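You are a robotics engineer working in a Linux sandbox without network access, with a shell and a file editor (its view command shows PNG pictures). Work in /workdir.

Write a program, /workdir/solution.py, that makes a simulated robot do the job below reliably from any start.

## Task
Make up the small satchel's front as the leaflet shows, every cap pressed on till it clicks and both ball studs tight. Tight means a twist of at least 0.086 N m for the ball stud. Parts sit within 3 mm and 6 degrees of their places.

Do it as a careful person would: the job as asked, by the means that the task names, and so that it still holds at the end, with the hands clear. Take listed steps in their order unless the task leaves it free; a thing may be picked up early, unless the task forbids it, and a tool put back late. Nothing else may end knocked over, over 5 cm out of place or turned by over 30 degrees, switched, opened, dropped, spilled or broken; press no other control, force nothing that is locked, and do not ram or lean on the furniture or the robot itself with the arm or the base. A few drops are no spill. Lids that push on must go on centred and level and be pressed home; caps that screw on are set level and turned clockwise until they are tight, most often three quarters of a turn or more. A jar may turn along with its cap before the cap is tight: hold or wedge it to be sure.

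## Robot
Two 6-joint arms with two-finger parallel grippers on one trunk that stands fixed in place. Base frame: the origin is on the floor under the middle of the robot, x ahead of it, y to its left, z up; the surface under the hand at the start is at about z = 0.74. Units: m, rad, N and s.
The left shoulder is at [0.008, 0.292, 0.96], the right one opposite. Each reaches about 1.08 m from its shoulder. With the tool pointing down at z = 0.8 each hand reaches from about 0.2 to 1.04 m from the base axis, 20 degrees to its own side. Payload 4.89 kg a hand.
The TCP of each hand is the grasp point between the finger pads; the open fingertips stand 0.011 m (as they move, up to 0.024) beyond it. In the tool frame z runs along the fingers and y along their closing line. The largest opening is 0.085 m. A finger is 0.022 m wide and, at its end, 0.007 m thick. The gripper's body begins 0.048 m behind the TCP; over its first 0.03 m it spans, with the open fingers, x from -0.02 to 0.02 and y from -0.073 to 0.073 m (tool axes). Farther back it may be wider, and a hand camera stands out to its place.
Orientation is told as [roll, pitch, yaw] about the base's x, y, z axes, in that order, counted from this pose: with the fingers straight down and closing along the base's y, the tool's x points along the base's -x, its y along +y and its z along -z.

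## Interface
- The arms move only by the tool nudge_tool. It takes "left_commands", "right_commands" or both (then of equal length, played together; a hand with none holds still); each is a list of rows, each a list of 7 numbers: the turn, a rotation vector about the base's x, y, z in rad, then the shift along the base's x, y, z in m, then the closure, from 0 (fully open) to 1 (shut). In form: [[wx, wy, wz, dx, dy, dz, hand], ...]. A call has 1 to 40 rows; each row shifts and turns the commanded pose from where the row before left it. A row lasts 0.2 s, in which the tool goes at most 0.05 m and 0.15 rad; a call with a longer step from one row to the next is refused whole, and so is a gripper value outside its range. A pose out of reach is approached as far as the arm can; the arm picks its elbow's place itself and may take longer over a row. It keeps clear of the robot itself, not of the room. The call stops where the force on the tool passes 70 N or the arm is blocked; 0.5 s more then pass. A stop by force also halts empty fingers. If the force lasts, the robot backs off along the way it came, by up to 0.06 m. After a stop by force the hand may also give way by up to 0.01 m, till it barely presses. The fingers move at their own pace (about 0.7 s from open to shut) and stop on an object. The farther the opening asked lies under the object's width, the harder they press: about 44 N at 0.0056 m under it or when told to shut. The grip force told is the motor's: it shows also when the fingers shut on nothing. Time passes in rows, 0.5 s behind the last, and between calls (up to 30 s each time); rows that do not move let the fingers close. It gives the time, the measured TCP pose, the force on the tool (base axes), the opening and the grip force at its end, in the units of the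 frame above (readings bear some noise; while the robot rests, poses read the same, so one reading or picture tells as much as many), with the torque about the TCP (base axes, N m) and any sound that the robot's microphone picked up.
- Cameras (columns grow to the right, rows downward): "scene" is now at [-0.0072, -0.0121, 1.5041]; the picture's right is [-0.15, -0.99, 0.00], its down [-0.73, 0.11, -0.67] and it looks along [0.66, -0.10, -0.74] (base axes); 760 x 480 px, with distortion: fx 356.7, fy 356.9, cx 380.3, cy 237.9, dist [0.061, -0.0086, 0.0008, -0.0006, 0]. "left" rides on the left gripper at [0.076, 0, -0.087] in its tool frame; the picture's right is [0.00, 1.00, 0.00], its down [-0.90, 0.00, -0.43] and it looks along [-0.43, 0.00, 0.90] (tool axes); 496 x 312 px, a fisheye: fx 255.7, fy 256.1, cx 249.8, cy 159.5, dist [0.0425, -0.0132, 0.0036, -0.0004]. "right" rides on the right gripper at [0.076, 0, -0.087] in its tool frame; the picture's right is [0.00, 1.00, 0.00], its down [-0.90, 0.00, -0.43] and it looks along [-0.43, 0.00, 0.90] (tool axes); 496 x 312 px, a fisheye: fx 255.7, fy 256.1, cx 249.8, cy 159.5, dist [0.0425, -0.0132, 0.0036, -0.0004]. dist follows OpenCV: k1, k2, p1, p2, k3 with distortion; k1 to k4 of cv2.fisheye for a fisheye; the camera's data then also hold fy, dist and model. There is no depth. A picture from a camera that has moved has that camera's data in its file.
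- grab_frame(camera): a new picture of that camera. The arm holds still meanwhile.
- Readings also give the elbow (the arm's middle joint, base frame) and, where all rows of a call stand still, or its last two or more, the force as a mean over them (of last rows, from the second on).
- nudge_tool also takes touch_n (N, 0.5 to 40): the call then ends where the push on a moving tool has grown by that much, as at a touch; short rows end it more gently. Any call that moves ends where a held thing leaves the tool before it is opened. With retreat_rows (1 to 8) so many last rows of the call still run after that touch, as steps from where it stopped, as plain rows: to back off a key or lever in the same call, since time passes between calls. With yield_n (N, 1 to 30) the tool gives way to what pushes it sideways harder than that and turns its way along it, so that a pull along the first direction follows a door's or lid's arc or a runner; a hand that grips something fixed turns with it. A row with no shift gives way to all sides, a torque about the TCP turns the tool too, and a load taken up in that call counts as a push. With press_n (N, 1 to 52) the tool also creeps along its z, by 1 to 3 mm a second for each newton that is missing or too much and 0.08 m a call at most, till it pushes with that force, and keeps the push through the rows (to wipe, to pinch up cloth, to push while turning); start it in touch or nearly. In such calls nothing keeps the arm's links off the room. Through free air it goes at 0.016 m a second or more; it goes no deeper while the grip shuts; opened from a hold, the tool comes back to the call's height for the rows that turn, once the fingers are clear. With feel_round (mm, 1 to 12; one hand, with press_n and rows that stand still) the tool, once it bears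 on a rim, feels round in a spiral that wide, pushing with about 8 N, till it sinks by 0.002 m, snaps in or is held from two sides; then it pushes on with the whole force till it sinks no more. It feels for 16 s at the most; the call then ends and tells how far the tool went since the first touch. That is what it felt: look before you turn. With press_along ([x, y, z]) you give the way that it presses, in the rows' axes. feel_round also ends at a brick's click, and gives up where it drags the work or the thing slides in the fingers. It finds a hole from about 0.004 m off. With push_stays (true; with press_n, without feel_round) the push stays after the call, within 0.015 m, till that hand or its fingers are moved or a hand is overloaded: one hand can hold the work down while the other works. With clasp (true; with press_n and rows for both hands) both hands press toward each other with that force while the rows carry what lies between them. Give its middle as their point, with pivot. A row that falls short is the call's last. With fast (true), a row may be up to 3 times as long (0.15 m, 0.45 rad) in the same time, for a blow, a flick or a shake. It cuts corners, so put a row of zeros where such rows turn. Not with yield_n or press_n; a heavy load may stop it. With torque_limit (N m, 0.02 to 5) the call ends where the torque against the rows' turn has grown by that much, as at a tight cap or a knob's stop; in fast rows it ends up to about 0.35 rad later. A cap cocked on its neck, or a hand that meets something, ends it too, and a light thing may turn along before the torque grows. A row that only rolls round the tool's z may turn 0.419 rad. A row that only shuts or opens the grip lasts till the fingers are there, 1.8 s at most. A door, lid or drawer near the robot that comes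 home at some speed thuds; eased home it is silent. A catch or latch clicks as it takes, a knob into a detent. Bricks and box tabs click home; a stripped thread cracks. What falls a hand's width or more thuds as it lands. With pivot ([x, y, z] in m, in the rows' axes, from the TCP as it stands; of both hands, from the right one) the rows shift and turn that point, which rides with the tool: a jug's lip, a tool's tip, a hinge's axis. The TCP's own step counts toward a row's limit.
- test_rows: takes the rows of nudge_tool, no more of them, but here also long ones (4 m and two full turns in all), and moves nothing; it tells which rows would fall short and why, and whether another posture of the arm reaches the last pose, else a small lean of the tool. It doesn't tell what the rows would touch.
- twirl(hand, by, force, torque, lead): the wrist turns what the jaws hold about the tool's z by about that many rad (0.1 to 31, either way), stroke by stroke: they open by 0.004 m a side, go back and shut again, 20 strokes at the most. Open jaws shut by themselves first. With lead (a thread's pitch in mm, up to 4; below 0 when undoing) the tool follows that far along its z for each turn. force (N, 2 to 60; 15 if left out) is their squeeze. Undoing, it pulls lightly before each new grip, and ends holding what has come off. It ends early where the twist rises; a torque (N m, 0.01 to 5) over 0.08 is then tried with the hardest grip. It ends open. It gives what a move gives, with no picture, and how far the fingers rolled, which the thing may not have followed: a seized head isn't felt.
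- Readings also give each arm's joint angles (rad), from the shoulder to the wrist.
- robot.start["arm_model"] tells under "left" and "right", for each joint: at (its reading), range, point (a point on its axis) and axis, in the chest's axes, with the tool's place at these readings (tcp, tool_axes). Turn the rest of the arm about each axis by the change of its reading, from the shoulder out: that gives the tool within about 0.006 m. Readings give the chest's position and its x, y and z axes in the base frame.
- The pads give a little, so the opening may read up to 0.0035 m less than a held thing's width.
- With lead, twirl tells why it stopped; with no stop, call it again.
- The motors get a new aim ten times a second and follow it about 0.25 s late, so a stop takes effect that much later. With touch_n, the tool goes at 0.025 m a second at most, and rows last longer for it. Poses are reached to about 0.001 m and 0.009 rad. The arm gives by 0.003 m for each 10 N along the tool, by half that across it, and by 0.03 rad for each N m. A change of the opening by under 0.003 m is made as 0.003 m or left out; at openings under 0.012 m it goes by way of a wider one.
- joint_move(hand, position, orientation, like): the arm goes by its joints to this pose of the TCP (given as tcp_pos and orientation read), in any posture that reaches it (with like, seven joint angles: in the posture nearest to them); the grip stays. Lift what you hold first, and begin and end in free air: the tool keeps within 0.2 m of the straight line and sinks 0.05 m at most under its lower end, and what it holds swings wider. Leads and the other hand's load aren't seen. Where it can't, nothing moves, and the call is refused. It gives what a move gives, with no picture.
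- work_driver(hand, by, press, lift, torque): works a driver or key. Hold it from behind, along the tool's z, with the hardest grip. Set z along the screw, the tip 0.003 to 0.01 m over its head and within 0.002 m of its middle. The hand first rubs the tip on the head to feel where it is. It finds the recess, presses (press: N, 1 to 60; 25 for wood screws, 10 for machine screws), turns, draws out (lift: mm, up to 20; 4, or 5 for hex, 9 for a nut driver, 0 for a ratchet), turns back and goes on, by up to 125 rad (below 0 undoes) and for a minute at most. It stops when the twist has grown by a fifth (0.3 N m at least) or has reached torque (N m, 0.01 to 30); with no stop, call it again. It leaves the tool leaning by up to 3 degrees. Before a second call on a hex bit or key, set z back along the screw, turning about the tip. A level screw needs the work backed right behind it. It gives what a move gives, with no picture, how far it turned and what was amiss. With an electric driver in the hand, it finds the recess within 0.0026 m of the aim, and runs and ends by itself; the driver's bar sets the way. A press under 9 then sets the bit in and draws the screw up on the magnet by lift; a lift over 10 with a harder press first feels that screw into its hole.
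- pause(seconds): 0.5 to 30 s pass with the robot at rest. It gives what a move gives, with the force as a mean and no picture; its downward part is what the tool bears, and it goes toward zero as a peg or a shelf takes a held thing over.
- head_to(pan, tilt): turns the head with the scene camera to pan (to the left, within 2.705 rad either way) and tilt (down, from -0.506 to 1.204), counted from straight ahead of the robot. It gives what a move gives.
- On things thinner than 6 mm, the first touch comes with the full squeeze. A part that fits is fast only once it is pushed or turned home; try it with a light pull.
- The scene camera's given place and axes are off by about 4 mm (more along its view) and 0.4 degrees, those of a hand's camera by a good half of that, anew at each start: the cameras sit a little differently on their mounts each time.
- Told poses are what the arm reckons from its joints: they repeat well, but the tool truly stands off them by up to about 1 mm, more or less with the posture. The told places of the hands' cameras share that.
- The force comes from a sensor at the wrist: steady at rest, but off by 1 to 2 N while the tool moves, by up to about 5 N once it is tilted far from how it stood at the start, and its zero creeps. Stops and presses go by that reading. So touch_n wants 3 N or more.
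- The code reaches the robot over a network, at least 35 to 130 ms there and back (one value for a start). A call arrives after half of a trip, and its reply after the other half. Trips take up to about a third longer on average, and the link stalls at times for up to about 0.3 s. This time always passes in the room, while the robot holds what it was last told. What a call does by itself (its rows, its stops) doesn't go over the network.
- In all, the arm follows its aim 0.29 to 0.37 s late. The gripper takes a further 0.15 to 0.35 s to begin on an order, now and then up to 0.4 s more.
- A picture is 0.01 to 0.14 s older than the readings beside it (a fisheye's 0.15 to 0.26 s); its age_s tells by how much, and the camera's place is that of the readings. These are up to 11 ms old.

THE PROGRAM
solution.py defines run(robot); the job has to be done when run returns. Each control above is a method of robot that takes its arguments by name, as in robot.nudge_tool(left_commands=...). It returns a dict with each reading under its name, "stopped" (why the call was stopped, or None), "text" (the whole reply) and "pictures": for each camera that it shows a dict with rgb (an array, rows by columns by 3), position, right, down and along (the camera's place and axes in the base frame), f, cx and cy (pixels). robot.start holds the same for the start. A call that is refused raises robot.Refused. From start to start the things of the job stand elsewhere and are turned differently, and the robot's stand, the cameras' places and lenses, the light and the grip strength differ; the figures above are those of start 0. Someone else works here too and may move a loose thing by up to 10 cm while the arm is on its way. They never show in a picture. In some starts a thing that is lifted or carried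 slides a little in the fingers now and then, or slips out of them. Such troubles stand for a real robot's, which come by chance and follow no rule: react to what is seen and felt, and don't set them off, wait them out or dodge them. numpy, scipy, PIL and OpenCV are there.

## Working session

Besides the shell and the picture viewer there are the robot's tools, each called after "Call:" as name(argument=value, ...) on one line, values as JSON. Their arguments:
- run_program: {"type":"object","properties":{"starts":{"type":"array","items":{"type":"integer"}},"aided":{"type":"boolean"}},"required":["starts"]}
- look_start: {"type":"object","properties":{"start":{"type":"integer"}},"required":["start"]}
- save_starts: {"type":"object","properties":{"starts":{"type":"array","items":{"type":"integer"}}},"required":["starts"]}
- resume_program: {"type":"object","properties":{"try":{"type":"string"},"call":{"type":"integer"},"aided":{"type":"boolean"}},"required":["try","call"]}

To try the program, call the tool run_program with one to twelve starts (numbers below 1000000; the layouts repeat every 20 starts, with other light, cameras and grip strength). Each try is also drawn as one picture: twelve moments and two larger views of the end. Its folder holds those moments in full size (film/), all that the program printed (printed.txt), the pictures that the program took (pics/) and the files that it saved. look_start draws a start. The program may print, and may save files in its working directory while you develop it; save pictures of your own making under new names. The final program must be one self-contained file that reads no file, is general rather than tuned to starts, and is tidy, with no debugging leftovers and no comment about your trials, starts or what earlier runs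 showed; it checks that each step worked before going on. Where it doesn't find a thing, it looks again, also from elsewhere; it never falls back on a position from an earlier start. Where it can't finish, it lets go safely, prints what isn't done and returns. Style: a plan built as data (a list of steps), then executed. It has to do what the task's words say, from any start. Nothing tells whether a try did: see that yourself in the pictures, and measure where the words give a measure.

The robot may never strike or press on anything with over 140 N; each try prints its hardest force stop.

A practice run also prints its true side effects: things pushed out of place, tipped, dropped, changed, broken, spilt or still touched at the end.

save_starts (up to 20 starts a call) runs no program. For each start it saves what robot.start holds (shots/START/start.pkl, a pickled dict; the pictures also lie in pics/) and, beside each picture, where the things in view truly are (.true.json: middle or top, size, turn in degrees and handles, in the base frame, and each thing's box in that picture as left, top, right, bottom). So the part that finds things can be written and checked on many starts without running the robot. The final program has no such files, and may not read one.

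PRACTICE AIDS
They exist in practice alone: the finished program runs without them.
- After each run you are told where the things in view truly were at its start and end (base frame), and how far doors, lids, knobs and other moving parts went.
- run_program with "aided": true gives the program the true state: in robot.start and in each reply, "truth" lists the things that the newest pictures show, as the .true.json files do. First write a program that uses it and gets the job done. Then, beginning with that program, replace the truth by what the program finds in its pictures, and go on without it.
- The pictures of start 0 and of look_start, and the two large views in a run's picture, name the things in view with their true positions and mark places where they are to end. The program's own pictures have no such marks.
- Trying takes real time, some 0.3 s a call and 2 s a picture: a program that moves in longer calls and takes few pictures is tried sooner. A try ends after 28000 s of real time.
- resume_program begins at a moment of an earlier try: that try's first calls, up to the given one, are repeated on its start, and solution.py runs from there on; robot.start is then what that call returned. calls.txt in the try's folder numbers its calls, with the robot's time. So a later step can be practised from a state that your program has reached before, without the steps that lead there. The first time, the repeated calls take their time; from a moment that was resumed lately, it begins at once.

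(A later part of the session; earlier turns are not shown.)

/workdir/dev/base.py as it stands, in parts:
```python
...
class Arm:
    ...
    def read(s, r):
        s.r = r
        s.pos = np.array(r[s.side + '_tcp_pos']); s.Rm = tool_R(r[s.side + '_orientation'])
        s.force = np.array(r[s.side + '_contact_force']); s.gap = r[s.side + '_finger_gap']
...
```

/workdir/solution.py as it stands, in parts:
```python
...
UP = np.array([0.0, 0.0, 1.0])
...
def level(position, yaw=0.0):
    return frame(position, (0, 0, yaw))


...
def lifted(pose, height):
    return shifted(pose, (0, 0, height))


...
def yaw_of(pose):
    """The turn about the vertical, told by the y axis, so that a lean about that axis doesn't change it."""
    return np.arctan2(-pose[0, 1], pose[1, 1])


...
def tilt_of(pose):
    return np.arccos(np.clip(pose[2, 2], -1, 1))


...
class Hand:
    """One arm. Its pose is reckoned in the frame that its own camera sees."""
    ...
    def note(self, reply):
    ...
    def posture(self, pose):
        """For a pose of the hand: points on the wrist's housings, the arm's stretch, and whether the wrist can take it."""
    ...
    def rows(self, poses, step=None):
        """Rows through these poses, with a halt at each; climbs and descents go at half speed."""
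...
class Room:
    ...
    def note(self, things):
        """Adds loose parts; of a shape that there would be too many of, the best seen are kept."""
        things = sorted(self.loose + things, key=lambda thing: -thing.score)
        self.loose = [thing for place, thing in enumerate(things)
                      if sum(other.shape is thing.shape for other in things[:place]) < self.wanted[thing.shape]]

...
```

```bash
cd /workdir; cat dev/p8_*.py
```

```text
# ---------------------------------------------------------------- the job

LAY, PRESS, SCREW, SQUARE = 'lay', 'press', 'screw', 'square'


@dataclass(frozen=True)
class Step:
    shape: Shape
    place: tuple  # of the part's origin in the satchel's frame, in mm
    action: str

    @property
    def seat(self):
        return frame(np.array(self.place) * MM)

    def __str__(self):
        return f'{self.action} the {self.shape.name} at {self.place[:2]} mm'


# The leaflet's steps, in its order. The tabs hang on one post each, so their turn is checked before capping and at the end.
PLAN = [
    Step(FLAP, (0, 42.1, 4), LAY),
    Step(POCKET, (0, -40.1, 4), LAY),
    *[Step(RIVET_CAP, (x, -44.1, 4), PRESS) for x in (-89.2, 89.2)],
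    Step(BADGE, (0, 44.5, 8), LAY),
    Step(NOSE_CAP, (0, 27, 8), PRESS),
    *[Step(EYE_CAP, (x, 50, 8), PRESS) for x in (-15, 15)],
    *[Step(STRAP, (x, -2, 8), LAY) for x in (-54.1, 54.1)],
    *[Step(TAB, (x, 48.1, 8), LAY) for x in (-89.2, 89.2)],
    *[Step(RIVET_CAP, (x, 48.1, 8), PRESS) for x in (-54.1, 54.1)],
    *[Step(shape, (x, 48.1, 8), action) for x in (-89.2, 89.2) for shape, action in ((TAB, SQUARE), (RIVET_CAP, PRESS))],
    *[Step(CONCHO, (x, -44.1, 8), LAY) for x in (-54.1, 54.1)],
    *[Step(STUD, (x, -44.1, 12), SCREW) for x in (-54.1, 54.1)],
    *[Step(TAB, (x, 48.1, 8), SQUARE) for x in (-89.2, 89.2)],
]
PART_COUNTS = Counter(step.shape for step in PLAN if step.action != SQUARE)
TIGHTENING_TORQUE, TIGHT_ENOUGH = 0.16, 0.10
TRIES = 16


def is_tight(stopped):
    """Whether a twirl ended at the torque asked for, or with the fingers slipping at one that is enough."""
    slipping = re.search(r'at about ([0-9.]+) N m', stopped or '')
    return float(slipping[1]) >= TIGHT_ENOUGH if slipping else 'twist' in (stopped or '')


class Job:
    def __init__(self, robot):
        self.robot, self.room = robot, Room()
        self.hands = [Hand(robot, 'left'), Hand(robot, 'right')]  # the one at work comes first
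        self.load = None  # the part in the hand at work, with its pose in the hand's frame
        self.plan_in_hand = None  # the move for which that part was taken
        self.lost_at = None  # where the hand was when something went wrong
        self.pans = cycle((0.0, 0.4, -0.4))

    @property
    def hand(self):
        return self.hands[0]

    # ------------------------------------------------------------ getting about

    def parking(self, hand):
        return level((0.42, 0.42, 1.0) if hand.side == 'left' else (0.36, min(self.room.wall + 0.22, -0.35), 1.0))

    def travel(self, goal):
        hand = self.hand
        load = self.load.points[::3] if self.load else np.zeros((0, 3))
        try:
            corners = way_to(Space(self.room), hand, goal, load)
            hand.move(*corners)
            if corners[-1][2, 3] > goal[2, 3] + MM:
                hand.move(goal)
        except Trouble as trouble:
            if not isinstance(trouble, Slip):
                self.room.failures.append((hand.side, goal))
            raise

    def use(self, hand):
        if hand is not self.hand:
            self.travel(self.parking(self.hand))
            self.hands.reverse()

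    def go_over(self, poses, gap, without):
        """Brings the handier hand just over the easiest of these poses, at this opening; gives that pose."""
        space = Space(self.room, without)
        hand, pose = min(((hand, pose) for hand in self.hands for pose in poses), key=lambda option:
                         space.rate(option[0], lifted(option[1], 2 * MM), gap) + 3 * (option[0] is not self.hand))
        self.use(hand)
        hand.ask_gap(gap)
        self.travel(lifted(pose, 0.012))
        hand.settle(lifted(pose, 0.012))
        return pose

    # ------------------------------------------------------------ looking

    def look(self):
        picture = self.hand.look()
        picture.screens += [(self.room.satchel, box) for box in SATCHEL_BOXES]
        return picture

    def views_of(self, point, height, count, hands):
        """Poses for looking at a point, for the one of the hands that sees it best; that hand takes over."""
        space = Space(self.room)
        options = [(*viewpoints(space, hand, point, height, count), hand) for hand in hands]
        poses, _, hand = min(options, key=lambda option: option[1] + 0.5 * (option[2] is not self.hand)
                             + 2 * norm(point - option[2].base))
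        if poses:
            self.use(hand)
        return poses[::-1] if yaw_of(self.hand.pose) > 0 else poses

    def pictures_of(self, point, height, count):
        pictures = []
        for pose in self.views_of(point, height, count, [self.hand] if self.load else self.hands):
            if not self.load:
                self.hand.ask_gap(FULL_GAP)
            self.travel(pose)
            pictures.append(self.look())
        return pictures

    def wide_view(self, centre, half_size=0.23):
        return TopView(self.pictures_of(centre, 0.17, 3), centre, half_size)

    def turn_head(self):
        self.robot.head_to(pan=next(self.pans), tilt=0.85)

    def overview(self):
        """A view from the head that shows the satchel, and the satchel's rough pose."""
        for _ in range(4):
            data = self.robot.grab_frame(camera='scene')['pictures']['scene']
            view = TopView([Picture(data, white_balance([data]))], (0.7, 0), (0.42, 0.72), 3 * MM)
            satchel = find_satchel(view)
            if satchel is not None:
                return view, satchel
            self.turn_head()
        raise GiveUp('the satchel is not to be seen')

    def calibrate(self, hand):
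        snapshots = []
        for pose in self.views_of(self.room.satchel[:3, 3], 0.10, 3, [hand]):
            self.travel(pose)
            snapshots.append(hand.snapshot())
        satchel = None
        if snapshots:
            hand.gains = white_balance(snapshots)
            pictures = [hand.develop(data) for data in snapshots]
            satchel = find_satchel(TopView(pictures, self.room.satchel[:3, 3], 0.22))
        if satchel is None:
            self.turn_head()
            raise Trouble(f'the {hand.side} camera does not show the satchel')
        self.room.satchel = hand.calibrate(pictures, satchel)

    def survey(self):
        """Finds the satchel, the fixtures around it and the parts on the boards; sets up both hands' cameras."""
        room = self.room
        room.wall = find_wall(Picture(self.robot.start['pictures']['scene']))
        for hand in self.hands:
            hand.move(lifted(hand.pose, max(0, 0.95 - hand.pose[2, 3])), self.parking(hand))
        overview, satchel = self.overview()
        room.leaflet, room.boards, room.loose = find_leaflet(overview.pictures[0], satchel[:3, 3]), [], []
        room.overview, room.satchel = overview, satchel
        for hand in list(self.hands):
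            self.calibrate(hand)
            board = find_board(overview, room.satchel, hand.outward)
            centre = room.satchel[:3, 3] + (0, 0.29 * hand.outward, BOARD - FACE) if board is None else board.mean(0)
            view = self.wide_view(centre)
            if view.pictures:
                room.boards += [board for board in [find_board(view, room.satchel, hand.outward)] if board is not None]
                room.leaflet = fit(LEAFLET, room.leaflet, view.pictures, [8, 8, 0, 0, 0, 15], FAR).pose
                room.note(room.laid_out(view))
        room.note_stands()
        room.satchel_home = room.satchel[:3, 3]
        return True

    def check_satchel(self, pictures):
        """Renews the satchel's pose from pictures; tells whether it is where it was."""
        result = fit(SATCHEL, self.room.satchel, pictures, [2, 2, 0.3, 0, 0, 10])
        if result.share > 0.3:
            self.room.satchel = lifted(result.pose, FACE - result.pose[2, 3])
        return result.share > 0.3

    def refind_satchel(self):
        self.travel(self.parking(self.hand))
        rough = self.overview()[1]
        if abs(wrap(yaw_of(rough) - yaw_of(self.room.satchel))) > np.pi / 2:
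            rough = rough @ level((0, 0, 0), np.pi)
        self.room.satchel = rough
        pictures = self.pictures_of(rough[:3, 3], 0.13, 2)
        if pictures:
            self.room.satchel = fit(SATCHEL, rough, pictures, [8, 8, 0, 0, 0, 40], (14, 11, *FAR)).pose

    def follow_board(self, thing):
        """Looks whether the board that a part lay on has been moved, and the part with it."""
        room, parts = self.room, []
        for board in [board for board in room.boards if covers(board, thing.middle)]:
            view = self.wide_view(board.mean(0), 0.28)
            outward = np.sign(board[:, 1].mean() - room.satchel[1, 3])
            corners = find_board(view, room.satchel, outward) if view.pictures else None
            parts = [] if corners is None else room.shift_board(board, corners)
            for part in parts:
                part.pose = spotted(part, view.pictures).pose
        return thing in parts

    def inspect(self, thing):
        """Looks closely where a part is taken to lie, and notes what is seen there in its stead."""
        reach, room = thing.shape.reach, self.room
        pictures = self.pictures_of(thing.middle, 0.07 + reach / 2, 3)
        if pictures:
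            room.forget(thing)
            found = room.strays(TopView(pictures, thing.middle, 0.065 + reach), SURE)
            for seen in found:
                seen.inspected = True
            room.note(found)

    def search(self, shape, start):
        """Looks over the table, ever farther from a place, till one more part of this shape is found."""
        room, count = self.room, len(self.room.loose_of(shape))
        places = lattice((0.42, room.wall + 0.14, BOARD), (0.86, 0.45, BOARD), 0.22)
        for place in [np.r_[start[:2], BOARD], *sorted(places, key=lambda place: norm(place - start))]:
            view = self.wide_view(place)
            for thing in room.strays(view, FAINT)[:3] if view.pictures else ():
                self.inspect(thing)
                if len(room.loose_of(shape)) > count:
                    return

    def locate(self, shape):
        """Makes sure that a part of this shape is at hand; one that was just lost is sought first."""
        room = self.room
        for thing in room.loose_of(shape):
            if shape is STUD and not thing.inspected:
                self.inspect(thing)
        if shape in room.missing and self.lost_at is not None:
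            self.search(shape, self.lost_at)
        self.lost_at = None
        if not room.loose_of(shape):
            self.search(shape, room.satchel[:3, 3])
        if not room.loose_of(shape):
            raise GiveUp(f'no {shape.name} is to be found within reach')

    # ------------------------------------------------------------ handling a part

    def grip(self, move):
        """Shuts the fingers on a part where it lies; gives the part, with its pose in the hand's frame."""
        hand, thing, grasp, shape = move.hand, move.thing, move.grasp, move.thing.shape
        self.use(hand)
        hand.ask_gap(grasp.width + grasp.opening)
        over = lifted(thing.pose @ grasp.pose, 0.025)
        self.travel(over)
        seen = spotted(thing, [self.look()])
        if seen.score < FAIR:
            if not self.follow_board(thing):
                self.room.forget(thing)
                self.room.failures.append((hand.side, over))
            raise Trouble(f'the {shape.name} is not where it was')
        self.room.forget(thing)
        goal = seen.pose @ grasp.pose
        hand.move(lifted(goal, 0.012))
        hand.settle(lifted(goal, 0.012), min(0.8 * MM, grasp.opening / 8))
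        reached = any(hand.feel(lifted(goal, -grasp.spare), force) < grasp.spare + 1.5 * MM for force in (4, 6))
        if reached:
            hand.set_gap(max(0, grasp.width - (6 if isinstance(shape, Turned) else 4.5) * MM))
        if not (reached and hand.holds and -3.5 * MM < hand.gap - grasp.width < 2 * MM):
            self.room.failures.append((hand.side, goal))
            raise Trouble(f'the fingers did not get round the {shape.name}')
        return Thing(shape, inverse(hand.pose) @ seen.pose)

    def pick(self, move):
        self.load, self.plan_in_hand = self.grip(move), move
        self.hand.move(lifted(self.hand.pose, 0.014), step=0.007)

    def check_load(self):
        """Looks how the part sits in the fingers; gives the picture, with the part as a screen."""
        hand, load = self.hand, self.load
        picture = self.look()
        spread = np.array([2, 2, 0.4, 10, 10, 20] if isinstance(load.shape, Plate) else [2, 2, 0.3, 0, 0, 0])
        seen = judged(load.shape, hand.pose @ load.pose, [picture], spread)
        slid = judged(load.shape, hand.pose @ load.pose, [picture], 3 * spread, (14, 11, *FAR))
        seen = slid if slid.score > seen.score + 0.08 else seen
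        if not hand.holds or seen.score < FAINT:
            raise Trouble(f'the {load.shape.name} is not in the fingers as it was')
        load.pose = inverse(hand.pose) @ seen.pose
        picture.screens.append((seen.pose, load.shape.box + [[-MM], [MM]]))
        return picture

    def let_go(self, rise=0.03):
        self.load = None
        self.hand.set_gap(self.hand.gap + RELEASE)
        self.hand.move(lifted(self.hand.pose, rise), step=0.015)

    def set_down(self, goal):
        """Lets the part in the hand go on the table, and looks how it comes to lie."""
        hand, part, pose = self.hand, Thing(self.load.shape, goal), goal @ inverse(self.load.pose)
        self.travel(lifted(pose, 0.015))
        hand.feel(lifted(pose, -4 * MM), step=4 * MM)
        self.load, self.lost_at = None, part.middle
        hand.set_gap(FULL_GAP)
        hand.move(hand.pose @ frame(0.04 * UP))
        self.room.loose.append(part)
        self.inspect(part)

    def drag(self, drag):
        hand, thing = drag.hand, drag.thing
        self.use(hand)
        hand.ask_gap(0)
        self.travel(lifted(drag.pose, 0.02))
        self.room.failures.append((hand.side, drag.pose))
        hand.feel(lifted(drag.pose, -0.008))
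        pressed = lifted(hand.pose, (-4.5 if thing.shape is SATCHEL else -2) * MM)
        hand.play(hand.rows([pressed, shifted(pressed, drag.way)], 5 * MM))
        hand.play(hand.rows([lifted(hand.pose, 0.035)]))
        thing.pose, self.lost_at = shifted(thing.pose, drag.way), thing.middle
        self.refind_satchel()
        for part in [thing] if thing in self.room.loose else [part for part in self.room.loose if part.inspected]:
            self.inspect(part)

    def free_hand(self):
        """Puts down or lets go of whatever a mishap has left in the fingers."""
        hand, move = self.hand, self.plan_in_hand
        if self.load and hand.holds:
            space, spot = Space(self.room), self.room.free_spots(None)[0]
            goals = releases(move.thing, move.grasp, spot, yaw_of(self.room.satchel), True)
            self.set_down(min(goals, key=lambda goal: goal[0] + space.rate(
                hand, lifted(goal[1], 2 * MM) @ move.grasp.pose, move.grasp.width))[1])
        elif self.lost_at is not None and hand.closure > 0:
            self.let_go(max(0.01, 0.84 - hand.pose[2, 3]))

    # ------------------------------------------------------------ fitting a part

    def put_on(self, step, seat):
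        """Lowers the part in the hand over its posts, to its seat in the satchel's frame."""
        hand, room, misses = self.hand, self.room, 0
        hover, slack = {LAY: (0.020, 3.5 * MM), PRESS: (0.011, 4 * MM), SCREW: (0.013, 7 * MM)}[step.action]
        for _ in range(6):
            start = lifted(room.satchel @ seat, hover) @ inverse(self.load.pose)
            if norm(difference(start, hand.pose)[:2]) > 0.01:
                self.travel(start)
            else:
                hand.move(start, step=0.01)
            if not self.check_satchel([self.check_load()]):
                self.refind_satchel()
                continue
            goal = room.satchel @ seat @ inverse(self.load.pose)
            error = difference(lifted(goal, hover), hand.pose)
            if norm(error[:2]) > 2.5 * MM or norm(error[3:]) > 0.04:
                continue
            hand.settle(lifted(goal, hover), turn=0.005 if isinstance(step.shape, Plate) else 0.012)
            if any(hand.feel(lifted(goal, -MM), force) < slack + MM for force in (4, 7)):
                self.load = None  # it is on its posts now, and mustn't be lifted after a mishap
                return
            misses += 1
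            if misses == 3:
                break
        raise Trouble(f'the {step.shape.name} does not go over its posts')

    def push(self, force):
        self.hand.feel(lifted(self.hand.pose, -0.014), force, 1.2 * MM)

    def fit_part(self, step, move):
        """Takes a part to its seat, and there begins to fasten it while it is still held."""
        hand = move.hand
        self.pick(move)
        hand.heard_snap = False
        self.put_on(step, inverse(self.room.satchel) @ move.goal)
        if step.action == PRESS and abs(move.grasp.lean) < 15:
            self.push(15)
        if step.action == SCREW:
            hand.play([[0, 0, -0.2, 0, 0, 0, hand.closure]] * 8, press_n=5)
        self.let_go()
        self.room.loose.append(Thing(step.shape, self.room.satchel @ step.seat))

    def press_home(self, part):
        """Presses a cap that sits on its post with the shut fingertips, unless it has clicked already."""
        if any(hand.heard_snap for hand in self.hands):
            return
        top = carry(part.pose, UP * (part.shape.height + finger_reach(0)))
        pose = self.go_over([level(top, yaw) for yaw in YAWS], 0, part)
        self.hand.feel(pose)
        self.push(22)
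        self.hand.ask_gap(0.03)
        self.hand.move(lifted(pose, 0.025), step=0.015)
        if not self.hand.heard_snap:
            raise Trouble(f'the {part.shape.name} did not click')

    def screw_tight(self, step, part):
        """Turns a stud that sits on its post till it has twice met the tightening torque."""
        gap, met = 2 * STUD.radius + 8 * MM, 0
        home = level((self.room.satchel @ step.seat)[:3, 3] + UP * (finger_reach(gap) + 1.5 * MM), 0.5)
        pose = lifted(self.go_over([home], gap, part), 5 * MM)
        hand = self.hand
        for _ in range(10):
            hand.move(pose)
            hand.settle(pose)
            met += is_tight(hand.note(self.robot.twirl(hand=hand.side, by=12, force=20, torque=TIGHTENING_TORQUE, lead=0.8)))
            hand.ask_gap(gap)
            if met == 2:
                break
            pose = lifted(home, max(0, hand.pose[2, 3] - home[2, 3]))
        hand.move(lifted(hand.pose, 0.03), step=0.015)
        if met < 2:
            raise Trouble('the ball stud does not get tight')

    def lies_on_seat(self, step, thing, rise):
        error = difference(thing.pose, self.room.satchel @ step.seat)
        turn = norm(error[3:]) if isinstance(step.shape, Plate) else tilt_of(thing.pose)
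        return norm(error[:2]) < 3 * MM and -3 * MM < error[2] < rise and turn < 0.1

    def confirm(self, step):
        """Looks whether the part lies on its seat."""
        picture = self.look()
        self.check_satchel([picture])
        spread = [2, 2, 1, 15, 15, 40] if isinstance(step.shape, Plate) else [2, 2, 1, 0, 0, 0]
        seen = judged(step.shape, self.room.satchel @ step.seat, [picture], spread)
        if seen.score < FAIR or not self.lies_on_seat(step, seen, 2.5 * MM):
            raise Trouble(f'the {step.shape.name} is not seen on its seat')

    # ------------------------------------------------------------ doing a step

    def choose(self, step):
        """What to do next to bring a part to the step's seat; a part that has been astray goes first."""
        room, hands, things = self.room, self.hands, self.room.loose_of(step.shape)
        for group in ([thing for thing in things if thing.inspected], [thing for thing in things if not thing.inspected]):
            choice = (cheapest(next_move(room, hands, thing, step.seat) for thing in group)
                      or cheapest(clear_neighbour(room, hands, thing) for thing in group)
                      or cheapest(drag_free(room, hands, thing) for thing in group)
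                      or cheapest(drag_satchel(room, hands, thing) for thing in group))
            if choice:
                return choice
        for thing in things:
            room.forget(thing)
            room.doubted.append(thing)
        raise Trouble(f'no {step.shape.name} lies where a hand can take it')

    def seated(self, step):
        """The loose part that already sits on the step's posts, or None."""
        rise = (7 if step.action == SCREW else 2.5) * MM
        return next((thing for thing in self.room.loose_of(step.shape) if self.lies_on_seat(step, thing, rise)), None)

    def attempt(self, step):
        """Brings a part one move nearer to its place; tells whether that finished the step."""
        self.free_hand()
        self.locate(step.shape)
        if not self.seated(step):
            choice = self.choose(step)
            if isinstance(choice, Drag):
                self.drag(choice)
                return False
            if not choice.final:
                self.pick(choice)
                self.set_down(choice.goal)
                return False
            self.fit_part(step, choice)
        part = self.seated(step)
        try:
            if step.action == PRESS:
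                self.press_home(part)
            if step.action == SCREW:
                self.screw_tight(step, part)
            if not part.inspected:
                self.confirm(step)
        finally:
            self.room.forget(part)
        self.room.fitted.append((step.shape, step.seat))
        return True

    def square(self, step):
        """Tells whether a fitted part lies straight; if not, turns it about its post."""
        room = self.room
        self.free_hand()
        self.lost_at = None
        pictures = self.pictures_of((room.satchel @ step.seat)[:3, 3], 0.09, 2)
        if not (pictures and self.check_satchel(pictures)):
            self.refind_satchel()
            return False
        for picture in pictures:
            picture.screens += [(cap.pose, cap.shape.box) for cap in room.on_satchel() if cap.shape is RIVET_CAP]
        seat = room.satchel @ step.seat
        seen = best(judged(step.shape, seat @ level((0, 0, 0), yaw), pictures, [1, 1, 0.5, 0, 0, 150]) for yaw in YAWS)
        if seen.score < FAIR:
            raise Trouble(f'the {step.shape.name} is not seen on its post')
        if norm(difference(seen.pose, seat)[3:]) < np.radians(3.5):
            return True
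        without = copy(room)
        without.fitted = [(shape, at) for shape, at in room.fitted if shape is not step.shape or norm(at - step.seat) > MM]
        move = next_move(without, self.hands, seen, step.seat)
        if not (move and move.final):
            raise Trouble(f'no hand can turn the {step.shape.name}')
        held = self.grip(move)
        self.hand.play(self.hand.rows([move.goal @ inverse(held.pose)]), torque_limit=0.6)
        self.let_go()
        return False

    def persist(self, what, attempt):
        """Repeats an attempt till it tells that it is done."""
        for _ in range(TRIES):
            try:
                if attempt():
                    return
            except (Trouble, self.robot.Refused) as trouble:
                print(f'{trouble}; trying again')
                self.lost_at = self.hand.pose[:3, 3]
        raise GiveUp(f'could not {what}')

    def do(self, step):
        for hand in self.hands:
            hand.heard_snap = False
        self.persist(step, lambda: self.square(step) if step.action == SQUARE else self.attempt(step))

    def clear_hands(self):
        if self.room.satchel is not None:
            for action in (self.free_hand, lambda: self.travel(self.parking(self.hand))):
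                with suppress(Trouble, GiveUp, self.robot.Refused):
                    action()


def run(robot):
    job, steps = Job(robot), list(PLAN)
    try:
        job.persist('survey the table', job.survey)
        while steps:
            job.do(steps[0])
            steps.pop(0)
    except GiveUp as reason:
        print(f'Stopped: {reason}. Not done: ' + '; '.join(map(str, steps)))
    job.clear_hands()
```

View /workdir/start0/pics/000_scene.png

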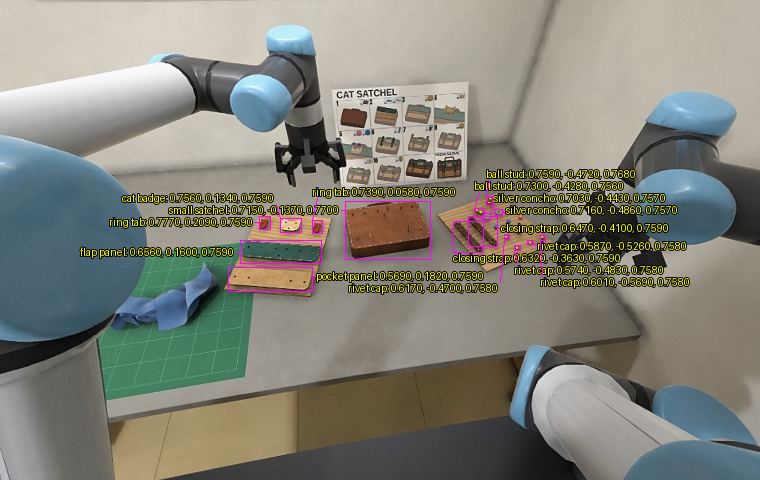

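```bash
cd /workdir; cat dev/build.sh; cat dev/debug*.py 2>/dev/null | head -150; cat dev/lib.py; cat dev/lg.sh; ls dev runs | head -120
```

```text
#!/bin/bash
# build.sh [clean | FOLDER STEP]
cd /workdir
if [ "$1" = clean ]; then cat dev/p[0-9]_*.py > solution.py; else cat dev/p[0-9]_*.py dev/debug.py > solution.py; fi
if [ -n "$2" ]; then sed -i "s|^RESUME = None|RESUME = ('/workdir/runs/$1', $2)|" solution.py; fi
python3 -c "import ast;ast.parse(open('/workdir/solution.py').read())"
if [ -n "$INJECT" ]; then sed -i "s|^INJECT = None|INJECT = $INJECT|" solution.py; fi


# ================================================================ DEV ONLY
import pickle, time, traceback, io, os
np.set_printoptions(precision=2, suppress=True, linewidth=220)
RESUME = None
INJECT = None
_log = open('log.txt', 'w'); _S = dict(calls=0, t=0.0, pics=0, depth=0, shots=[])
def LOG(*a):
    print('[%4d %6.1f p%d]' % (_S['calls'], _S['t'], _S['pics']), ' ' * _S['depth'], *a, file=_log, flush=True)
_SHAPES = {s.name: s for s in (*PART_COUNTS, SATCHEL, LEAFLET)}
class _Spy:
    def __init__(self, robot):
        self._r = robot; self.start = robot.start; self.Refused = robot.Refused
    def __getattr__(self, name):
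        f = getattr(self._r, name)
        def call(**k):
            r = f(**k); _S['calls'] += 1; _S['t'] = r.get('time', _S['t'])
            if name == 'grab_frame':
                _S['pics'] += 1
            if 'truth' in r: _S['truth'] = r['truth']
            heard = [l for l in r.get('text', '').splitlines() if l.startswith('heard')]
            st = r.get('stopped')
            if heard or (st and 'as much as was asked' not in st) or name == 'twirl':
                LOG('   >', name, heard, (st or '')[:150], {q: r[q] for q in ('fingers rolled', 'strokes') if q in r})
            _S['last'] = r if name != 'grab_frame' else _S.get('last')
            return r
        return call
def _pack(o, memo):
    if isinstance(o, Shape): return ('#shape', o.name)
    if isinstance(o, _Spy): return ('#robot',)
    if isinstance(o, cycle): return ('#cycle',)
    if isinstance(o, (list, tuple)): return type(o)(_pack(x, memo) for x in o)
    if type(o).__name__ in globals() and hasattr(o, '__dict__') and type(o).__module__ == Job.__module__:
        return ('#obj', type(o).__name__, {k: _pack(v, memo) for k, v in o.__dict__.items()})
    return o
def _unpack(o, robot):
    if isinstance(o, tuple) and o and isinstance(o[0], str) and o[0].startswith('#'):
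        if o[0] == '#shape': return _SHAPES[o[1]]
        if o[0] == '#robot': return robot
        if o[0] == '#cycle': return cycle((0.0, 0.4, -0.4))
        r = object.__new__(globals()[o[1]]); r.__dict__.update({k: _unpack(v, robot) for k, v in o[2].items()})
        if o[1] == 'Room': r.__dict__.setdefault('doubted', [])
        return r
    if isinstance(o, (list, tuple)): return type(o)(_unpack(x, robot) for x in o)
    return o
def _dump(o, name): pickle.dump(_pack(o, {}), open(name, 'wb'))
def _load(name, robot=None): return _unpack(pickle.load(open(name, 'rb')), robot)
def P6(T): return '(%.1f %.1f %.1f y%.1f t%.1f)' % (*(T[:3, 3] * 1e3), np.degrees(yaw_of(T)), np.degrees(tilt_of(T)))
def _show(x):
    if isinstance(x, np.ndarray): return P6(x) if x.shape == (4, 4) else str(x * 1e3) if x.size <= 6 else 'arr'
    if isinstance(x, Thing): return '%s%s s%.2f' % (x.shape.name, P6(x.pose), x.score)
    if isinstance(x, Move): return 'Move %s %s c%.1f hand%s -> %s %s' % (x.hand.side, _show(x.thing), x.cost, P6(x.thing.pose @ x.grasp.pose), P6(x.goal @ x.grasp.pose), 'final' if x.final else 'STAGE lean %.0f part%s' % (x.grasp.lean, P6(x.goal)))
    if isinstance(x, Drag): return 'Drag %s %s c%.1f hand%s way %s' % (x.hand.side, _show(x.thing), x.cost, P6(x.pose), x.way * 1e3)
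    if isinstance(x, Hand): return x.side
    if isinstance(x, Fit): return 'Fit%s sh%.2f' % (P6(x.pose), x.share)
    if isinstance(x, Shape): return x.name
    if isinstance(x, (float, np.floating)): return '%.4g' % x
    if isinstance(x, (Step, str, bool, int, np.bool_)) or x is None: return str(x)
    return type(x).__name__
def _trace(cls, name, after=None, before=True):
    f = getattr(cls, name, None)
    if f is None: return
    def g(self, *a, **k):
        if before: LOG(name, *map(_show, a))
        _S['depth'] += 1
        try: r = f(self, *a, **k)
        except Exception as e:
            _S['depth'] -= 1; LOG('!!', name, type(e).__name__, e); raise
        _S['depth'] -= 1
        if after: LOG('=' + name, after(self, r, *a))
        return r
    setattr(cls, name, g)
def _force(h): return 'F%s' % np.array(_S['last'].get(h.side + '_contact_force'))
for _n in ('pick', 'put_on', 'set_down', 'press_home', 'screw_tight', 'confirm', 'search', 'refind_satchel', 'inspect', 'drag', 'square'): _trace(Job, _n)
_trace(Job, 'choose', lambda s, r, *a: _show(r) + ' cpu %.0f' % time.process_time(), False)
_trace(Job, 'follow_board', lambda s, r, *a: '%s %s' % (r, [b.mean(0) * 1e3 for b in s.room.boards]))
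_trace(Job, 'calibrate', lambda s, r, h: '%s mount %s rise %.1f sat %s' % (h.side, difference(h.mount, CAMERA_MOUNT) * 1e3, h.rise * 1e3, P6(s.room.satchel)), False)
_trace(Job, 'check_load', lambda s, r: 'gap %.1f grip %.0f load %s' % (s.hand.gap * 1e3, s.hand.grip, P6(s.load.pose)), False)
_trace(Job, 'check_satchel', lambda s, r, *a: '%s %s' % (r, P6(s.room.satchel)), False)
_trace(Room, 'laid_out', lambda s, r, *a: ''.join('\n          ' + _show(t) for t in r), False)
def _truths(v):
    T = _S.get('truth') or []; T = T['things'] if isinstance(T, dict) else T
    return ''.join('\n            true %s %s' % (t['name'], np.array(t['centre']) * 1e3) for t in T if t['name'] == _S.get('shape'))
_trace(Room, 'strays', lambda s, r, v, *a: 'cpu %.0f' % time.process_time() + ''.join('\n          ' + _show(t) for t in r[:4]) + _truths(v), False)
_trace(Hand, 'feel', lambda s, r, g, *a: '%.1f xy %s %s %s' % (r * 1e3, (s.pose[:2, 3] - g[:2, 3]) * 1e3, _force(s), a), False)
_trace(Hand, 'set_gap', lambda s, r, g: 'asked %.1f gap %.1f grip %.0f %s' % (g * 1e3, s.gap * 1e3, s.grip, _force(s)), False)
_judged = judged
def judged(shape, pose, pictures, *a, **k):
    import sys
    r = _judged(shape, pose, pictures, *a, **k)
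    who = sys._getframe(1).f_code.co_name
    if who in ('spotted', 'check_load', 'confirm'):
        LOG('judged in', who, _show(r), 'col %.2f' % colour_match(shape, r.pose, pictures), 'd', difference(r.pose, pose) * 1e3)
    return r
_best = best
def best(things):
    import sys
    r = _best(things)
    if sys._getframe(1).f_code.co_name == 'square': LOG('square sees', _show(r))
    return r
_develop = Hand.develop
def _develop2(self, data):
    p = _develop(self, data)
    _S['shots'].append(dict(n=_S['pics'], call=_S['calls'], side=self.side, data=data, gains=self.gains, pose=p.pose, hand=p.hand, gap=self.gap, truth=_S.get('truth')))
    return p
Hand.develop = _develop2
def _save(job, name):
    ov = job.room.overview; ov.cache = {}
    job.room.overview = None; _dump(job, name); job.room.overview = ov
    if not os.path.exists('overview.pkl'): _dump(ov, 'overview.pkl')
def _index(step): return next(i for i, s in enumerate(PLAN) if s is step)
_do = Job.do
def _do2(self, step):
    k = _index(step); _S['shape'] = step.shape.name; LOG('======', k, step, 'cpu %.0f real %.0f' % (time.process_time(), time.time() - _S['t0']))
    _save(self, 'job%02d.pkl' % k); _S['drop'] = bool(INJECT) and (k in INJECT or k + 100 in INJECT or k + 400 in INJECT); _S['flip'] = bool(INJECT) and k + 100 in INJECT
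    _S['askew'] = bool(INJECT) and k + 200 in INJECT; _S['drag'] = bool(INJECT) and k + 400 in INJECT
    if INJECT and k + 300 in INJECT:
        room = self.room; b = next(b for b in room.boards if covers(b, room.loose_of(step.shape)[0].middle)); c = b.mean(0)
        way = np.array([-0.05, 0.03, 0]) if k != 4 else np.array([-0.015, -0.02, 0])
        LOG('@@@@ BOARD BELIEF MOVED', c * 1e3, len(room.shift_board(b, carry(level(c + way, 0.1) @ frame(-c), b))))
    if not INJECT: return _do(self, step)
    try: return _do(self, step)
    except GiveUp as e:
        LOG('@@@@ GAVE UP', k, e); print('gave up', k, e); self.lost_at = self.hand.pose[:3, 3]; self.free_hand(); self.lost_at = None
        for t in self.room.loose_of(step.shape):
            if t.inspected: self.room.forget(t)
        self.room.fitted.append((step.shape, shifted(step.seat, (0, 0, -0.03))))
_travel = Job.travel
def _travel2(self, goal):
    import sys
    if not (_S.get('drop') and self.load and sys._getframe(1).f_code.co_name == 'put_on'): return _travel(self, goal)
    _S['drop'] = False; hand = self.hand
    if _S['flip']:
        space = Space(self.room); spot = self.room.free_spots(None)[0]
        pose = min((level(spot + 0.028 * UP, yaw) @ leaning(76) for yaw in YAWS), key=lambda p: space.rate(hand, p, 0.03))
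        _travel(self, pose); hand.set_gap(FULL_GAP); hand.move(hand.pose @ frame(0.04 * UP)); LOG('@@@@ TIPPED', self.load.shape.name, P6(hand.pose))
        raise Slip('injected')
    rows = hand.rows(way_to(Space(self.room), hand, goal, self.load.points[::3]))
    rng = np.random.default_rng(int(abs(hand.pose[0, 3]) * 1e7)); k = int(rng.uniform(0.15, 0.95) * len(rows))
    hand.ask_gap(hand.gap + 0.008); rows = (rows[:k] + [r[:6] + [hand.closure] for r in rows[k:k + 3]])
    hand.play(rows); LOG('@@@@ DROPPED', self.load.shape.name, k, P6(hand.pose))
    raise Slip('injected')
Job.travel = _travel2
Job.do = _do2
_put_on = Job.put_on
Job.put_on = lambda self, step, seat: _put_on(self, step, seat @ level((0, 0, 0), -0.25 * np.sign(seat[0, 3])) if _S.get('askew') else seat)
_confirm = Job.confirm
Job.confirm = lambda self, step: None if _S.get('askew') else _confirm(self, step)
_choose = Job.choose
import pickle, glob, os, sys, json, time
for _f in sorted(glob.glob('/workdir/dev/p[0-9]_*.py')):
    exec(compile(open(_f).read(), _f, 'exec'))
np.set_printoptions(precision=2, suppress=True, linewidth=200)
def overlay(pic, items, scale=3, box=None):
    im = cv2.resize((np.clip(pic.rgb[:, :, ::-1],0,1) * 255).astype(np.uint8), None, fx=scale, fy=scale, interpolation=cv2.INTER_CUBIC)
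    allp = []
    for shape, T in items:
        pts, n, found, off, w = match_edges(pic, shape, inverse(pic.pose) @ T, 1.5)
        for (u, v), o, ww in zip(pic.project(carry(T, pts)), off, w):
            c = (0, 255, 0) if ww > 0.4 and abs(o) < 0.7 else (255, 0, 255)
            cv2.circle(im, (int(round((u + .5) * scale - .5)), int(round((v + .5) * scale - .5))), 0 if scale < 5 else 1, c, -1)
            allp.append((u, v))
    if box is not None:
        cu, cv_ = (np.mean(allp, 0) if len(box) == 2 else box[2:]) if (allp or len(box) > 2) else (248, 156)
        im = cv2.getRectSubPix(im, (box[0] * scale, box[1] * scale), (float(int(cu * scale)) + .5, float(int(cv_ * scale)) + .5))
    return im
def grid(ims, cols):
    h = max(i.shape[0] for i in ims); w = max(i.shape[1] for i in ims)
    ims = [cv2.copyMakeBorder(i, 0, h - i.shape[0], 0, w - i.shape[1], cv2.BORDER_CONSTANT) for i in ims]
    while len(ims) % cols: ims.append(np.zeros_like(ims[0]))
    return np.vstack([np.hstack(ims[i:i + cols]) for i in range(0, len(ims), cols)])
def shots(run):
    S=pickle.load(open(glob.glob('/workdir/runs/%s*/shots.pkl'%run)[0],'rb')); out={}
    for s in S:
        p=Picture(s['data'],s['gains']); p.pose=s['pose']; p.hand=s['hand']; p.screens=[(p.hand,b) for b in hand_boxes(s['gap'])]; p.info=s; out[s['n']]=p
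    return out
def raw(p,scale=2): return cv2.resize(p.info['data']['rgb'][:,:,::-1],None,fx=scale,fy=scale,interpolation=cv2.INTER_CUBIC)
_d=open('/workdir/dev/debug.py').read()
class _Spy: pass
_SHAPES = {s.name: s for s in (*PART_COUNTS, SATCHEL, LEAFLET)}
exec(_d[_d.index('def _pack'):_d.index('def _trace')])
def job_at(run,k):
    f=glob.glob('/workdir/runs/%s*/'%run)[0]; j=_load(f+'job%02d.pkl'%k); j.room.overview=_load(f+'overview.pkl'); return j
#!/bin/bash
# compact log: lg.sh RUN START [from to]
grep -v -E "=feel -?[0-3]\.|judged in|> nudge_tool \[.heard: snap|put_on Slip inj|press_home [a-z]|=check_|^$|=set_gap|  +true|^          [a-z]+ [a-z]+\(.* s0\.[0-2]|^\[[^]]*\] +(pick|drag|put_on|confirm) |=strays" /workdir/runs/$1_start$2/log.txt | awk 'f||/======/{f=1;print}' | sed -e 's/\.[0-9] / /g; s/\.[0-9])/)/g; s/  */ /g; s/ cpu.*//' | cut -c1-190 | sed -n "${3:-1},${4:-200}p"
dev:
ba0.py
base.py
build.sh
cal1.py
cal2.py
cal3.py
cal4.py
crops.py
debug.py
e1.py
e2.py
e3.py
e4.py
ed.py
lg.sh
lib.py
mc.sh
mountL.pkl
mountR.pkl
mounts.pkl
p1_geometry.py
p2_shapes.py
p3_vision.py
p4_find.py
p5_hand.py
p6_room.py
p7_plan.py
p8_job.py
room20.pkl
room21.pkl
room22.pkl
room23.pkl
room24.pkl
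room25.pkl
room26.pkl
room27.pkl
room28.pkl
room29.pkl
room31.pkl
room33.pkl
room36.pkl
room37.pkl
room39.pkl
t1.py
t10.py
t11.py
t12.py
t13.py
t14.py
t15.py
t16.py
t17.py
t18.py
t19.py
t2.py
t20.py
t21.py
t22.py
t3.py
t4.py
t5.py
t6.py
t7.py
t8.py
t9.py
v10.py
v11.py
v12.py
v13.py
v14.py
v15.py
v16.py
v17.py
v7.py
v8.py
v9.py
x1.py
x2.py
x2b.py
x3.py
x4.py
x5.py
x6.py
x_common.py

runs:
002_start2
003_start0
004_start0
005_start0
006_start0
007_start0
008_start3
009_start3
010_start3
011_start3
012_start3
013_start3
014_start3
015_start20
015_start21
015_start22
015_start23
015_start24
015_start25
015_start26
015_start27
015_start28
015_start29
016_start31
016_start33
016_start36
016_start37
016_start39
017_start44
018_start44
019_start40
019_start41
019_start42
```

```bash
cd /workdir; tail -n +150 dev/debug.py; ls runs/027_start125 | head -30; sed -n 308,330p runs/027_start125/calls.txt | cut -c1-400; grep -n "^\[ 3[01][0-9]\|^\[ 32[0-9]" runs/027_start125/log.txt | cut -c1-220
```

```text
_choose = Job.choose
def _choose2(self, step):
    if any(t.inspected for t in self.room.loose_of(step.shape)): _save(self, 'choose%04d.pkl' % _S['calls'])
    for t in [t for t in self.room.loose_of(step.shape) if t.inspected and _S.get('drag')]:
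        _S['drag'] = False; d = drag_free(self.room, self.hands, t); LOG('@@@@ FORCED', _show(d))
        if d: return d
    return _choose(self, step)
Job.choose = _choose2
_run = run
def run(robot):
    spy = _Spy(robot); _S['t0'] = t0 = time.time()
    global INJECT
    try:
        if isinstance(INJECT, list):
            m = re.search(r'start(\d+)', os.getcwd()); n = int(m[1]) if m else int(abs(robot.start['left_tcp_pos'][0]) * 1e4)
            only, INJECT = INJECT[n % len(INJECT)]; LOG(os.getcwd(), n, only, INJECT)
            Job.do = lambda self, step: _do2(self, step) if _index(step) in only else None
        if RESUME:
            folder, k = RESUME
            def ready(self):
                self.__dict__.update(_load('%s/job%02d.pkl' % (folder, k), spy).__dict__); self.room.overview = _load(folder + '/overview.pkl')
                self.room.failures = list(self.room.failures); return True
            Job.survey = ready
            Job.do = lambda self, step: _do2(self, step) if _index(step) >= k else None
        _run(spy)
    except Exception:
        LOG(traceback.format_exc()); print(traceback.format_exc()[-600:])
    finally:
        LOG('END cpu %.0f real %.0f' % (time.process_time(), time.time() - t0))
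        pickle.dump(_S['shots'], open('shots.pkl', 'wb'))
calls.txt
choose0085.pkl
choose0102.pkl
choose0143.pkl
choose0183.pkl
choose0204.pkl
choose0224.pkl
choose0245.pkl
choose0265.pkl
choose0287.pkl
choose0305.pkl
film
film.png
job00.pkl
job01.pkl
job08.pkl
job09.pkl
job10.pkl
log.txt
overview.pkl
pics
printed.txt
shots.pkl
solution.py
308 701.0 s grab_frame
309 702.3 s nudge_tool
310 704.7 s nudge_tool
311 706.2 s nudge_tool
312 707.8 s nudge_tool
313 713.7 s nudge_tool
314 715.0 s nudge_tool
315 716.6 s nudge_tool
316 718.6 s nudge_tool
317 720.0 s nudge_tool
318 722.4 s nudge_tool
319 724.5 s nudge_tool
320 725.9 s nudge_tool
321 726.8 s nudge_tool
322 728.4 s nudge_tool
323 729.4 s nudge_tool
324 730.9 s nudge_tool
325 731.9 s nudge_tool
326 733.4 s nudge_tool
327 734.4 s nudge_tool
328 736.0 s nudge_tool
329 736.9 s nudge_tool
330 738.5 s nudge_tool
262:[ 305  692.5 p91]    =strays cpu 235
266:[ 305  692.5 p91]  =choose Move left ring tab(415.6 -49.5 740.0 y-90.6 t180.0) s0.58 c30.1 hand(414.8 -49.5 766.3 y-0.6 t38.0) -> (407.5 -70.3 763.8 y-120.0 t75.0) STAGE lean -38 part(419.7 -49.1 773.3 y-30.0 t67.0) 
267:[ 305  692.5 p91]  pick Move left ring tab(415.6 -49.5 740.0 y-90.6 t180.0) s0.58 c30.1 hand(414.8 -49.5 766.3 y-0.6 t38.0) -> (407.5 -70.3 763.8 y-120.0 t75.0) STAGE lean -38 part(419.7 -49.1 773.3 y-30.0 t67.0)
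268:[ 308  700.9 p92]   judged in spotted ring tab(415.1 -49.2 740.7 y-90.8 t180.0) s0.76 col 1.00 d [-0.43  0.25  0.67  0.   -0.   -3.45]
269:[ 310  704.7 p92]   =feel 0.0 xy [ 0.02 -0.35] F[-2.5  1.2  1.7] (4,)
270:[ 311  706.2 p92]   =set_gap asked 15.5 gap 19.9 grip 19 F[-2.6  1.2  1.8]
271:[ 312  707.8 p92]  set_down (419.7 -49.1 773.3 y-30.0 t67.0)
272:[ 315  716.6 p92]   =feel 9.7 xy [ 0.37 -0.35] F[-3.3  2.2  3.5] ()
273:[ 316  718.6 p92]   =set_gap asked 85.0 gap 85.1 grip 0 F[-2.7  1.3  3.3]
274:[ 317  720.0 p92]   inspect ring tab(419.7 -49.1 773.3 y-30.0 t67.0) s1.00
275:[ 318  722.4 p92]   !! inspect Trouble the left arm fell short of its goal
276:[ 318  722.4 p92]  !! set_down Trouble the left arm fell short of its goal
277:[ 318  722.4 p92]  =choose Move left ring tab(766.5 335.3 761.0 y-83.7 t0.0) s0.70 c1.5 hand(772.0 335.9 780.4 y6.3 t0.0) -> (677.2 52.9 809.4 y-2.0 t0.0) final cpu 240
278:[ 318  722.4 p92]  pick Move left ring tab(766.5 335.3 761.0 y-83.7 t0.0) s0.70 c1.5 hand(772.0 335.9 780.4 y6.3 t0.0) -> (677.2 52.9 809.4 y-2.0 t0.0) final
279:[ 319  724.5 p92]  !! pick Trouble the left arm fell short of its goal
280:[ 320  725.9 p92]  =set_gap asked 36.4 gap 36.4 grip 0 F[-1.5  0.9  2. ]
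281:[ 322  728.4 p92]  =set_gap asked 42.4 gap 42.3 grip 0 F[-1.2  0.6  2. ]
282:[ 324  730.9 p92]  =set_gap asked 48.3 gap 48.3 grip 0 F[-1.2  0.9  1.8]
283:[ 326  733.4 p92]  =set_gap asked 54.3 gap 54.2 grip 0 F[-1.3  0.9  1.9]
284:[ 328  736.0 p92]  =set_gap asked 60.2 gap 60.5 grip 0 F[-1.3  1.2  1.9]
```

```bash
cd /workdir; mkdir -p old/dev_027; cp dev/p[0-9]_*.py dev/debug.py old/dev_027/; cat dev/p[0-9]_*.py > solution.py; cat >> solution.py <<'EOF'


def run(robot):
    np.set_printoptions(precision=3, suppress=True, linewidth=200)
    s = robot.start
    print({k: v for k, v in s.items() if k.startswith('left')})
    hand = Hand(robot, 'left'); hand.closure = 0.0
    print('pose', hand.pose[:3, 3], np.degrees(yaw_of(hand.pose)), np.degrees(tilt_of(hand.pose)), hand.posture(hand.pose)[1:])
    def test(name, poses):
        r = robot.test_rows(left_commands=hand.rows(poses)[:40])
        print(name, '->', r['text'][:600], {k: v for k, v in r.items() if k not in ('text', 'pictures')})
    for h in (0.01, 0.03, 0.06, 0.1, 0.15):
        test('up %.2f' % h, [lifted(hand.pose, h)])
    test('upright', [level(hand.pose[:3, 3] + 0.05 * UP, yaw_of(hand.pose))])
    test('upright0', [level(hand.pose[:3, 3] + 0.05 * UP, 0)])
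    test('upright0 high', [level(hand.pose[:3, 3] + 0.12 * UP, 0)])
    test('view', [lifted(hand.pose, 0.06), level((0.42, -0.05, 0.85), -0.9)])
    r = robot.nudge_tool(left_commands=hand.rows([lifted(hand.pose, 0.06), level((0.42, -0.05, 0.85), -0.9)]))
    print(r['text']); hand.note(r)
    r = robot.nudge_tool(left_commands=hand.rows([lifted(hand.pose, 0.03)]))
    print(r['text']); hand.note(r)
    try:
        r = robot.joint_move(hand='left', position=[0.45, 0.1, 0.95], orientation=[0, 0, 0], like=[0.386, 0.51, 0.0, 1.9, 1.805, 1.571, 0.386])
        print(r['text'])
    except robot.Refused as e:
        print('refused', e)
EOF
python3 -c "import ast;ast.parse(open('/workdir/solution.py').read())"
```

```text
(no output)
```

Call:
resume_program(try="027_start125", call=317, aided=true)

```text
start 125: the program ran to its end; ended at 727 s after 12 calls; force stops 0; side effects: none; picture: runs/028_start125/film.png
truly, at the start (base frame, m): small satchel middle [0.638, -0.036, 0.77], turned -92.0 degrees; pocket panel middle [0.593, 0.237, 0.759], turned -84.0 degrees; flap panel middle [0.682, 0.247, 0.759], turned -84.0 degrees; cat badge middle [0.784, 0.258, 0.759], turned -84.0 degrees; closing strap middle [0.691, -0.261, 0.759], turned -79.0 degrees; ring tab middle [0.778, 0.336, 0.759], turned -84.0 degrees; silver concho middle [0.752, -0.347, 0.757], turned -79.0 degrees; closing strap middle [0.7, -0.309, 0.759], turned -79.0 degrees; ring tab middle [0.795, 0.18, 0.759], turned -84.0 degrees; silver concho middle [0.761, -0.392, 0.757], turned -79.0 degrees; ball stud middle [0.795, -0.354, 0.756], turned -69.0 degrees; ball stud middle [0.805, -0.383, 0.768], turned -79.0 degrees; rivet cap middle [0.62, -0.374, 0.758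], turned -79.0 degrees; rivet cap middle [0.629, -0.418, 0.758], turned -79.0 degrees; rivet cap middle [0.638, -0.462, 0.758], turned -79.0 degrees; rivet cap middle [0.664, -0.365, 0.758], turned -79.0 degrees
truly, at the end (base frame, m): small satchel middle [0.638, -0.036, 0.77], turned -92.0 degrees; pocket panel middle [0.581, -0.035, 0.784], turned -92.0 degrees; flap panel middle [0.663, -0.037, 0.784], turned -92.0 degrees; cat badge middle [0.784, 0.258, 0.759], turned -84.0 degrees; closing strap middle [0.622, 0.018, 0.788], turned -92.0 degrees; ring tab middle [0.778, 0.336, 0.759], turned -84.0 degrees; silver concho middle [0.752, -0.347, 0.757], turned -79.0 degrees; closing strap middle [0.618, -0.09, 0.788], turned -92.0 degrees; ring tab middle [0.412, -0.063, 0.742], turned -37.0 degrees; silver concho middle [0.761, -0.392, 0.757], turned -79.0 degrees; ball stud middle [0.795, -0.354, 0.756], turned -69.0 degrees; ball stud middle [0.805, -0.383, 0.768], turned -79.0 degrees; rivet cap middle [0.62, -0.374, 0.758], turned -79.0 degrees; rivet cap middle [0.629, -0.418, 0.758], turned -79.0 degrees; rivet cap middle [0.638, -0.462, 0.758], turned -79.0 degrees; rivet cap middle [0.664, -0.365, 0.758], turned -79.0 degrees

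left_grasp_force: 0.1
left_joint angles: [1.049, 0.941, 0.0, 1.11, 1.14, 2.321, -0.48]
left_elbow: [0.2251, 0.119, 1.21]
left hand out of reach, approached as far as the arm can: row 8 (row 8: the arm would meet the other arm; short by 0.005 m and 0.14 rad)
right_tcp_pos: [0.3601, -0.3577, 0.9977]
right_orientation: [0.006, 0.002, -0.007]
right_contact_force: [0.9, 0.5, -0.7]
right_moment: [-0.06, 0.12, 0.03]
right_finger_gap: 0.0851
right_grasp_force: 0.0
right_joint angles: [-0.251, -0.503, 0.0, 2.311, 1.805, 1.567, -0.246]
right_elbow: [-0.1369, -0.3621, 1.332]
left joints allow a turn about the tool's z of: [2.443, -3.491]
chest position: [-0.0001, 0.0001, 0.96]
chest axes: [[1.0, 0.0, 0.0], [0.0, 1.0, 0.0001], [0.0, -0.0001, 1.0]]
head pan, tilt: [-0.01, 0.829]
time: 724.7
left_tcp_pos: [0.3936, -0.0951, 0.8437]
left_orientation: [0.01, 1.107, -1.904]
left_contact_force: [-1.1, 0.5, 2.5]
left_moment: [-0.41, -0.01, -0.21]
left_finger_gap: 0.0851
left_grasp_force: 0.1
left_joint angles: [1.047, 0.939, 0.0, 1.108, 1.136, 2.321, -0.482]
left_elbow: [0.2253, 0.1189, 1.2109]
left hand out of reach, approached as far as the arm can: row 1 (row 1: the arm would meet the other arm; short by 0.013 m and 0.0 rad)
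right_tcp_pos: [0.3602, -0.3577, 0.9977]
right_orientation: [0.004, 0.002, -0.007]
right_contact_force: [0.9, 0.6, -0.8]
right_moment: [-0.08, 0.14, 0.04]
right_finger_gap: 0.0851
right_grasp_force: 0.1
right_joint angles: [-0.251, -0.503, 0.0, 2.311, 1.805, 1.567, -0.246]
right_elbow: [-0.1369, -0.3621, 1.332]
left joints allow a turn about the tool's z of: [2.443, -3.491]
chest position: [-0.0001, 0.0001, 0.96]
chest axes: [[1.0, 0.0, 0.0], [0.0, 1.0, 0.0], [0.0, 0.0, 1.0]]
head pan, tilt: [-0.01, 0.829]
time: 726.8
left_tcp_pos: [0.4495, 0.1, 0.9498]
left_orientation: [0.0, 0.002, 0.0]
left_contact_force: [-0.2, -0.3, 0.1]
left_moment: [0.03, -0.02, 0.01]
left_finger_gap: 0.0851
left_grasp_force: 0.1
left_joint angles: [0.419, 0.103, 0.0, 1.976, 2.077, 1.571, 0.419]
left_elbow: [0.097, 0.3962, 1.3831]
right_tcp_pos: [0.3602, -0.3573, 0.9978]
right_orientation: [0.005, 0.002, -0.005]
right_contact_force: [1.2, 0.4, -0.7]
right_moment: [-0.03, 0.17, 0.05]
right_finger_gap: 0.0851
right_grasp_force: 0.0
right_joint angles: [-0.251, -0.503, 0.0, 2.311, 1.805, 1.567, -0.244]
right_elbow: [-0.1369, -0.3621, 1.332]
chest position: [-0.0002, 0.0002, 0.96]
chest axes: [[1.0, 0.0002, 0.0], [-0.0002, 1.0, 0.0], [0.0, 0.0, 1.0]]
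head pan, tilt: [-0.01, 0.829]
```

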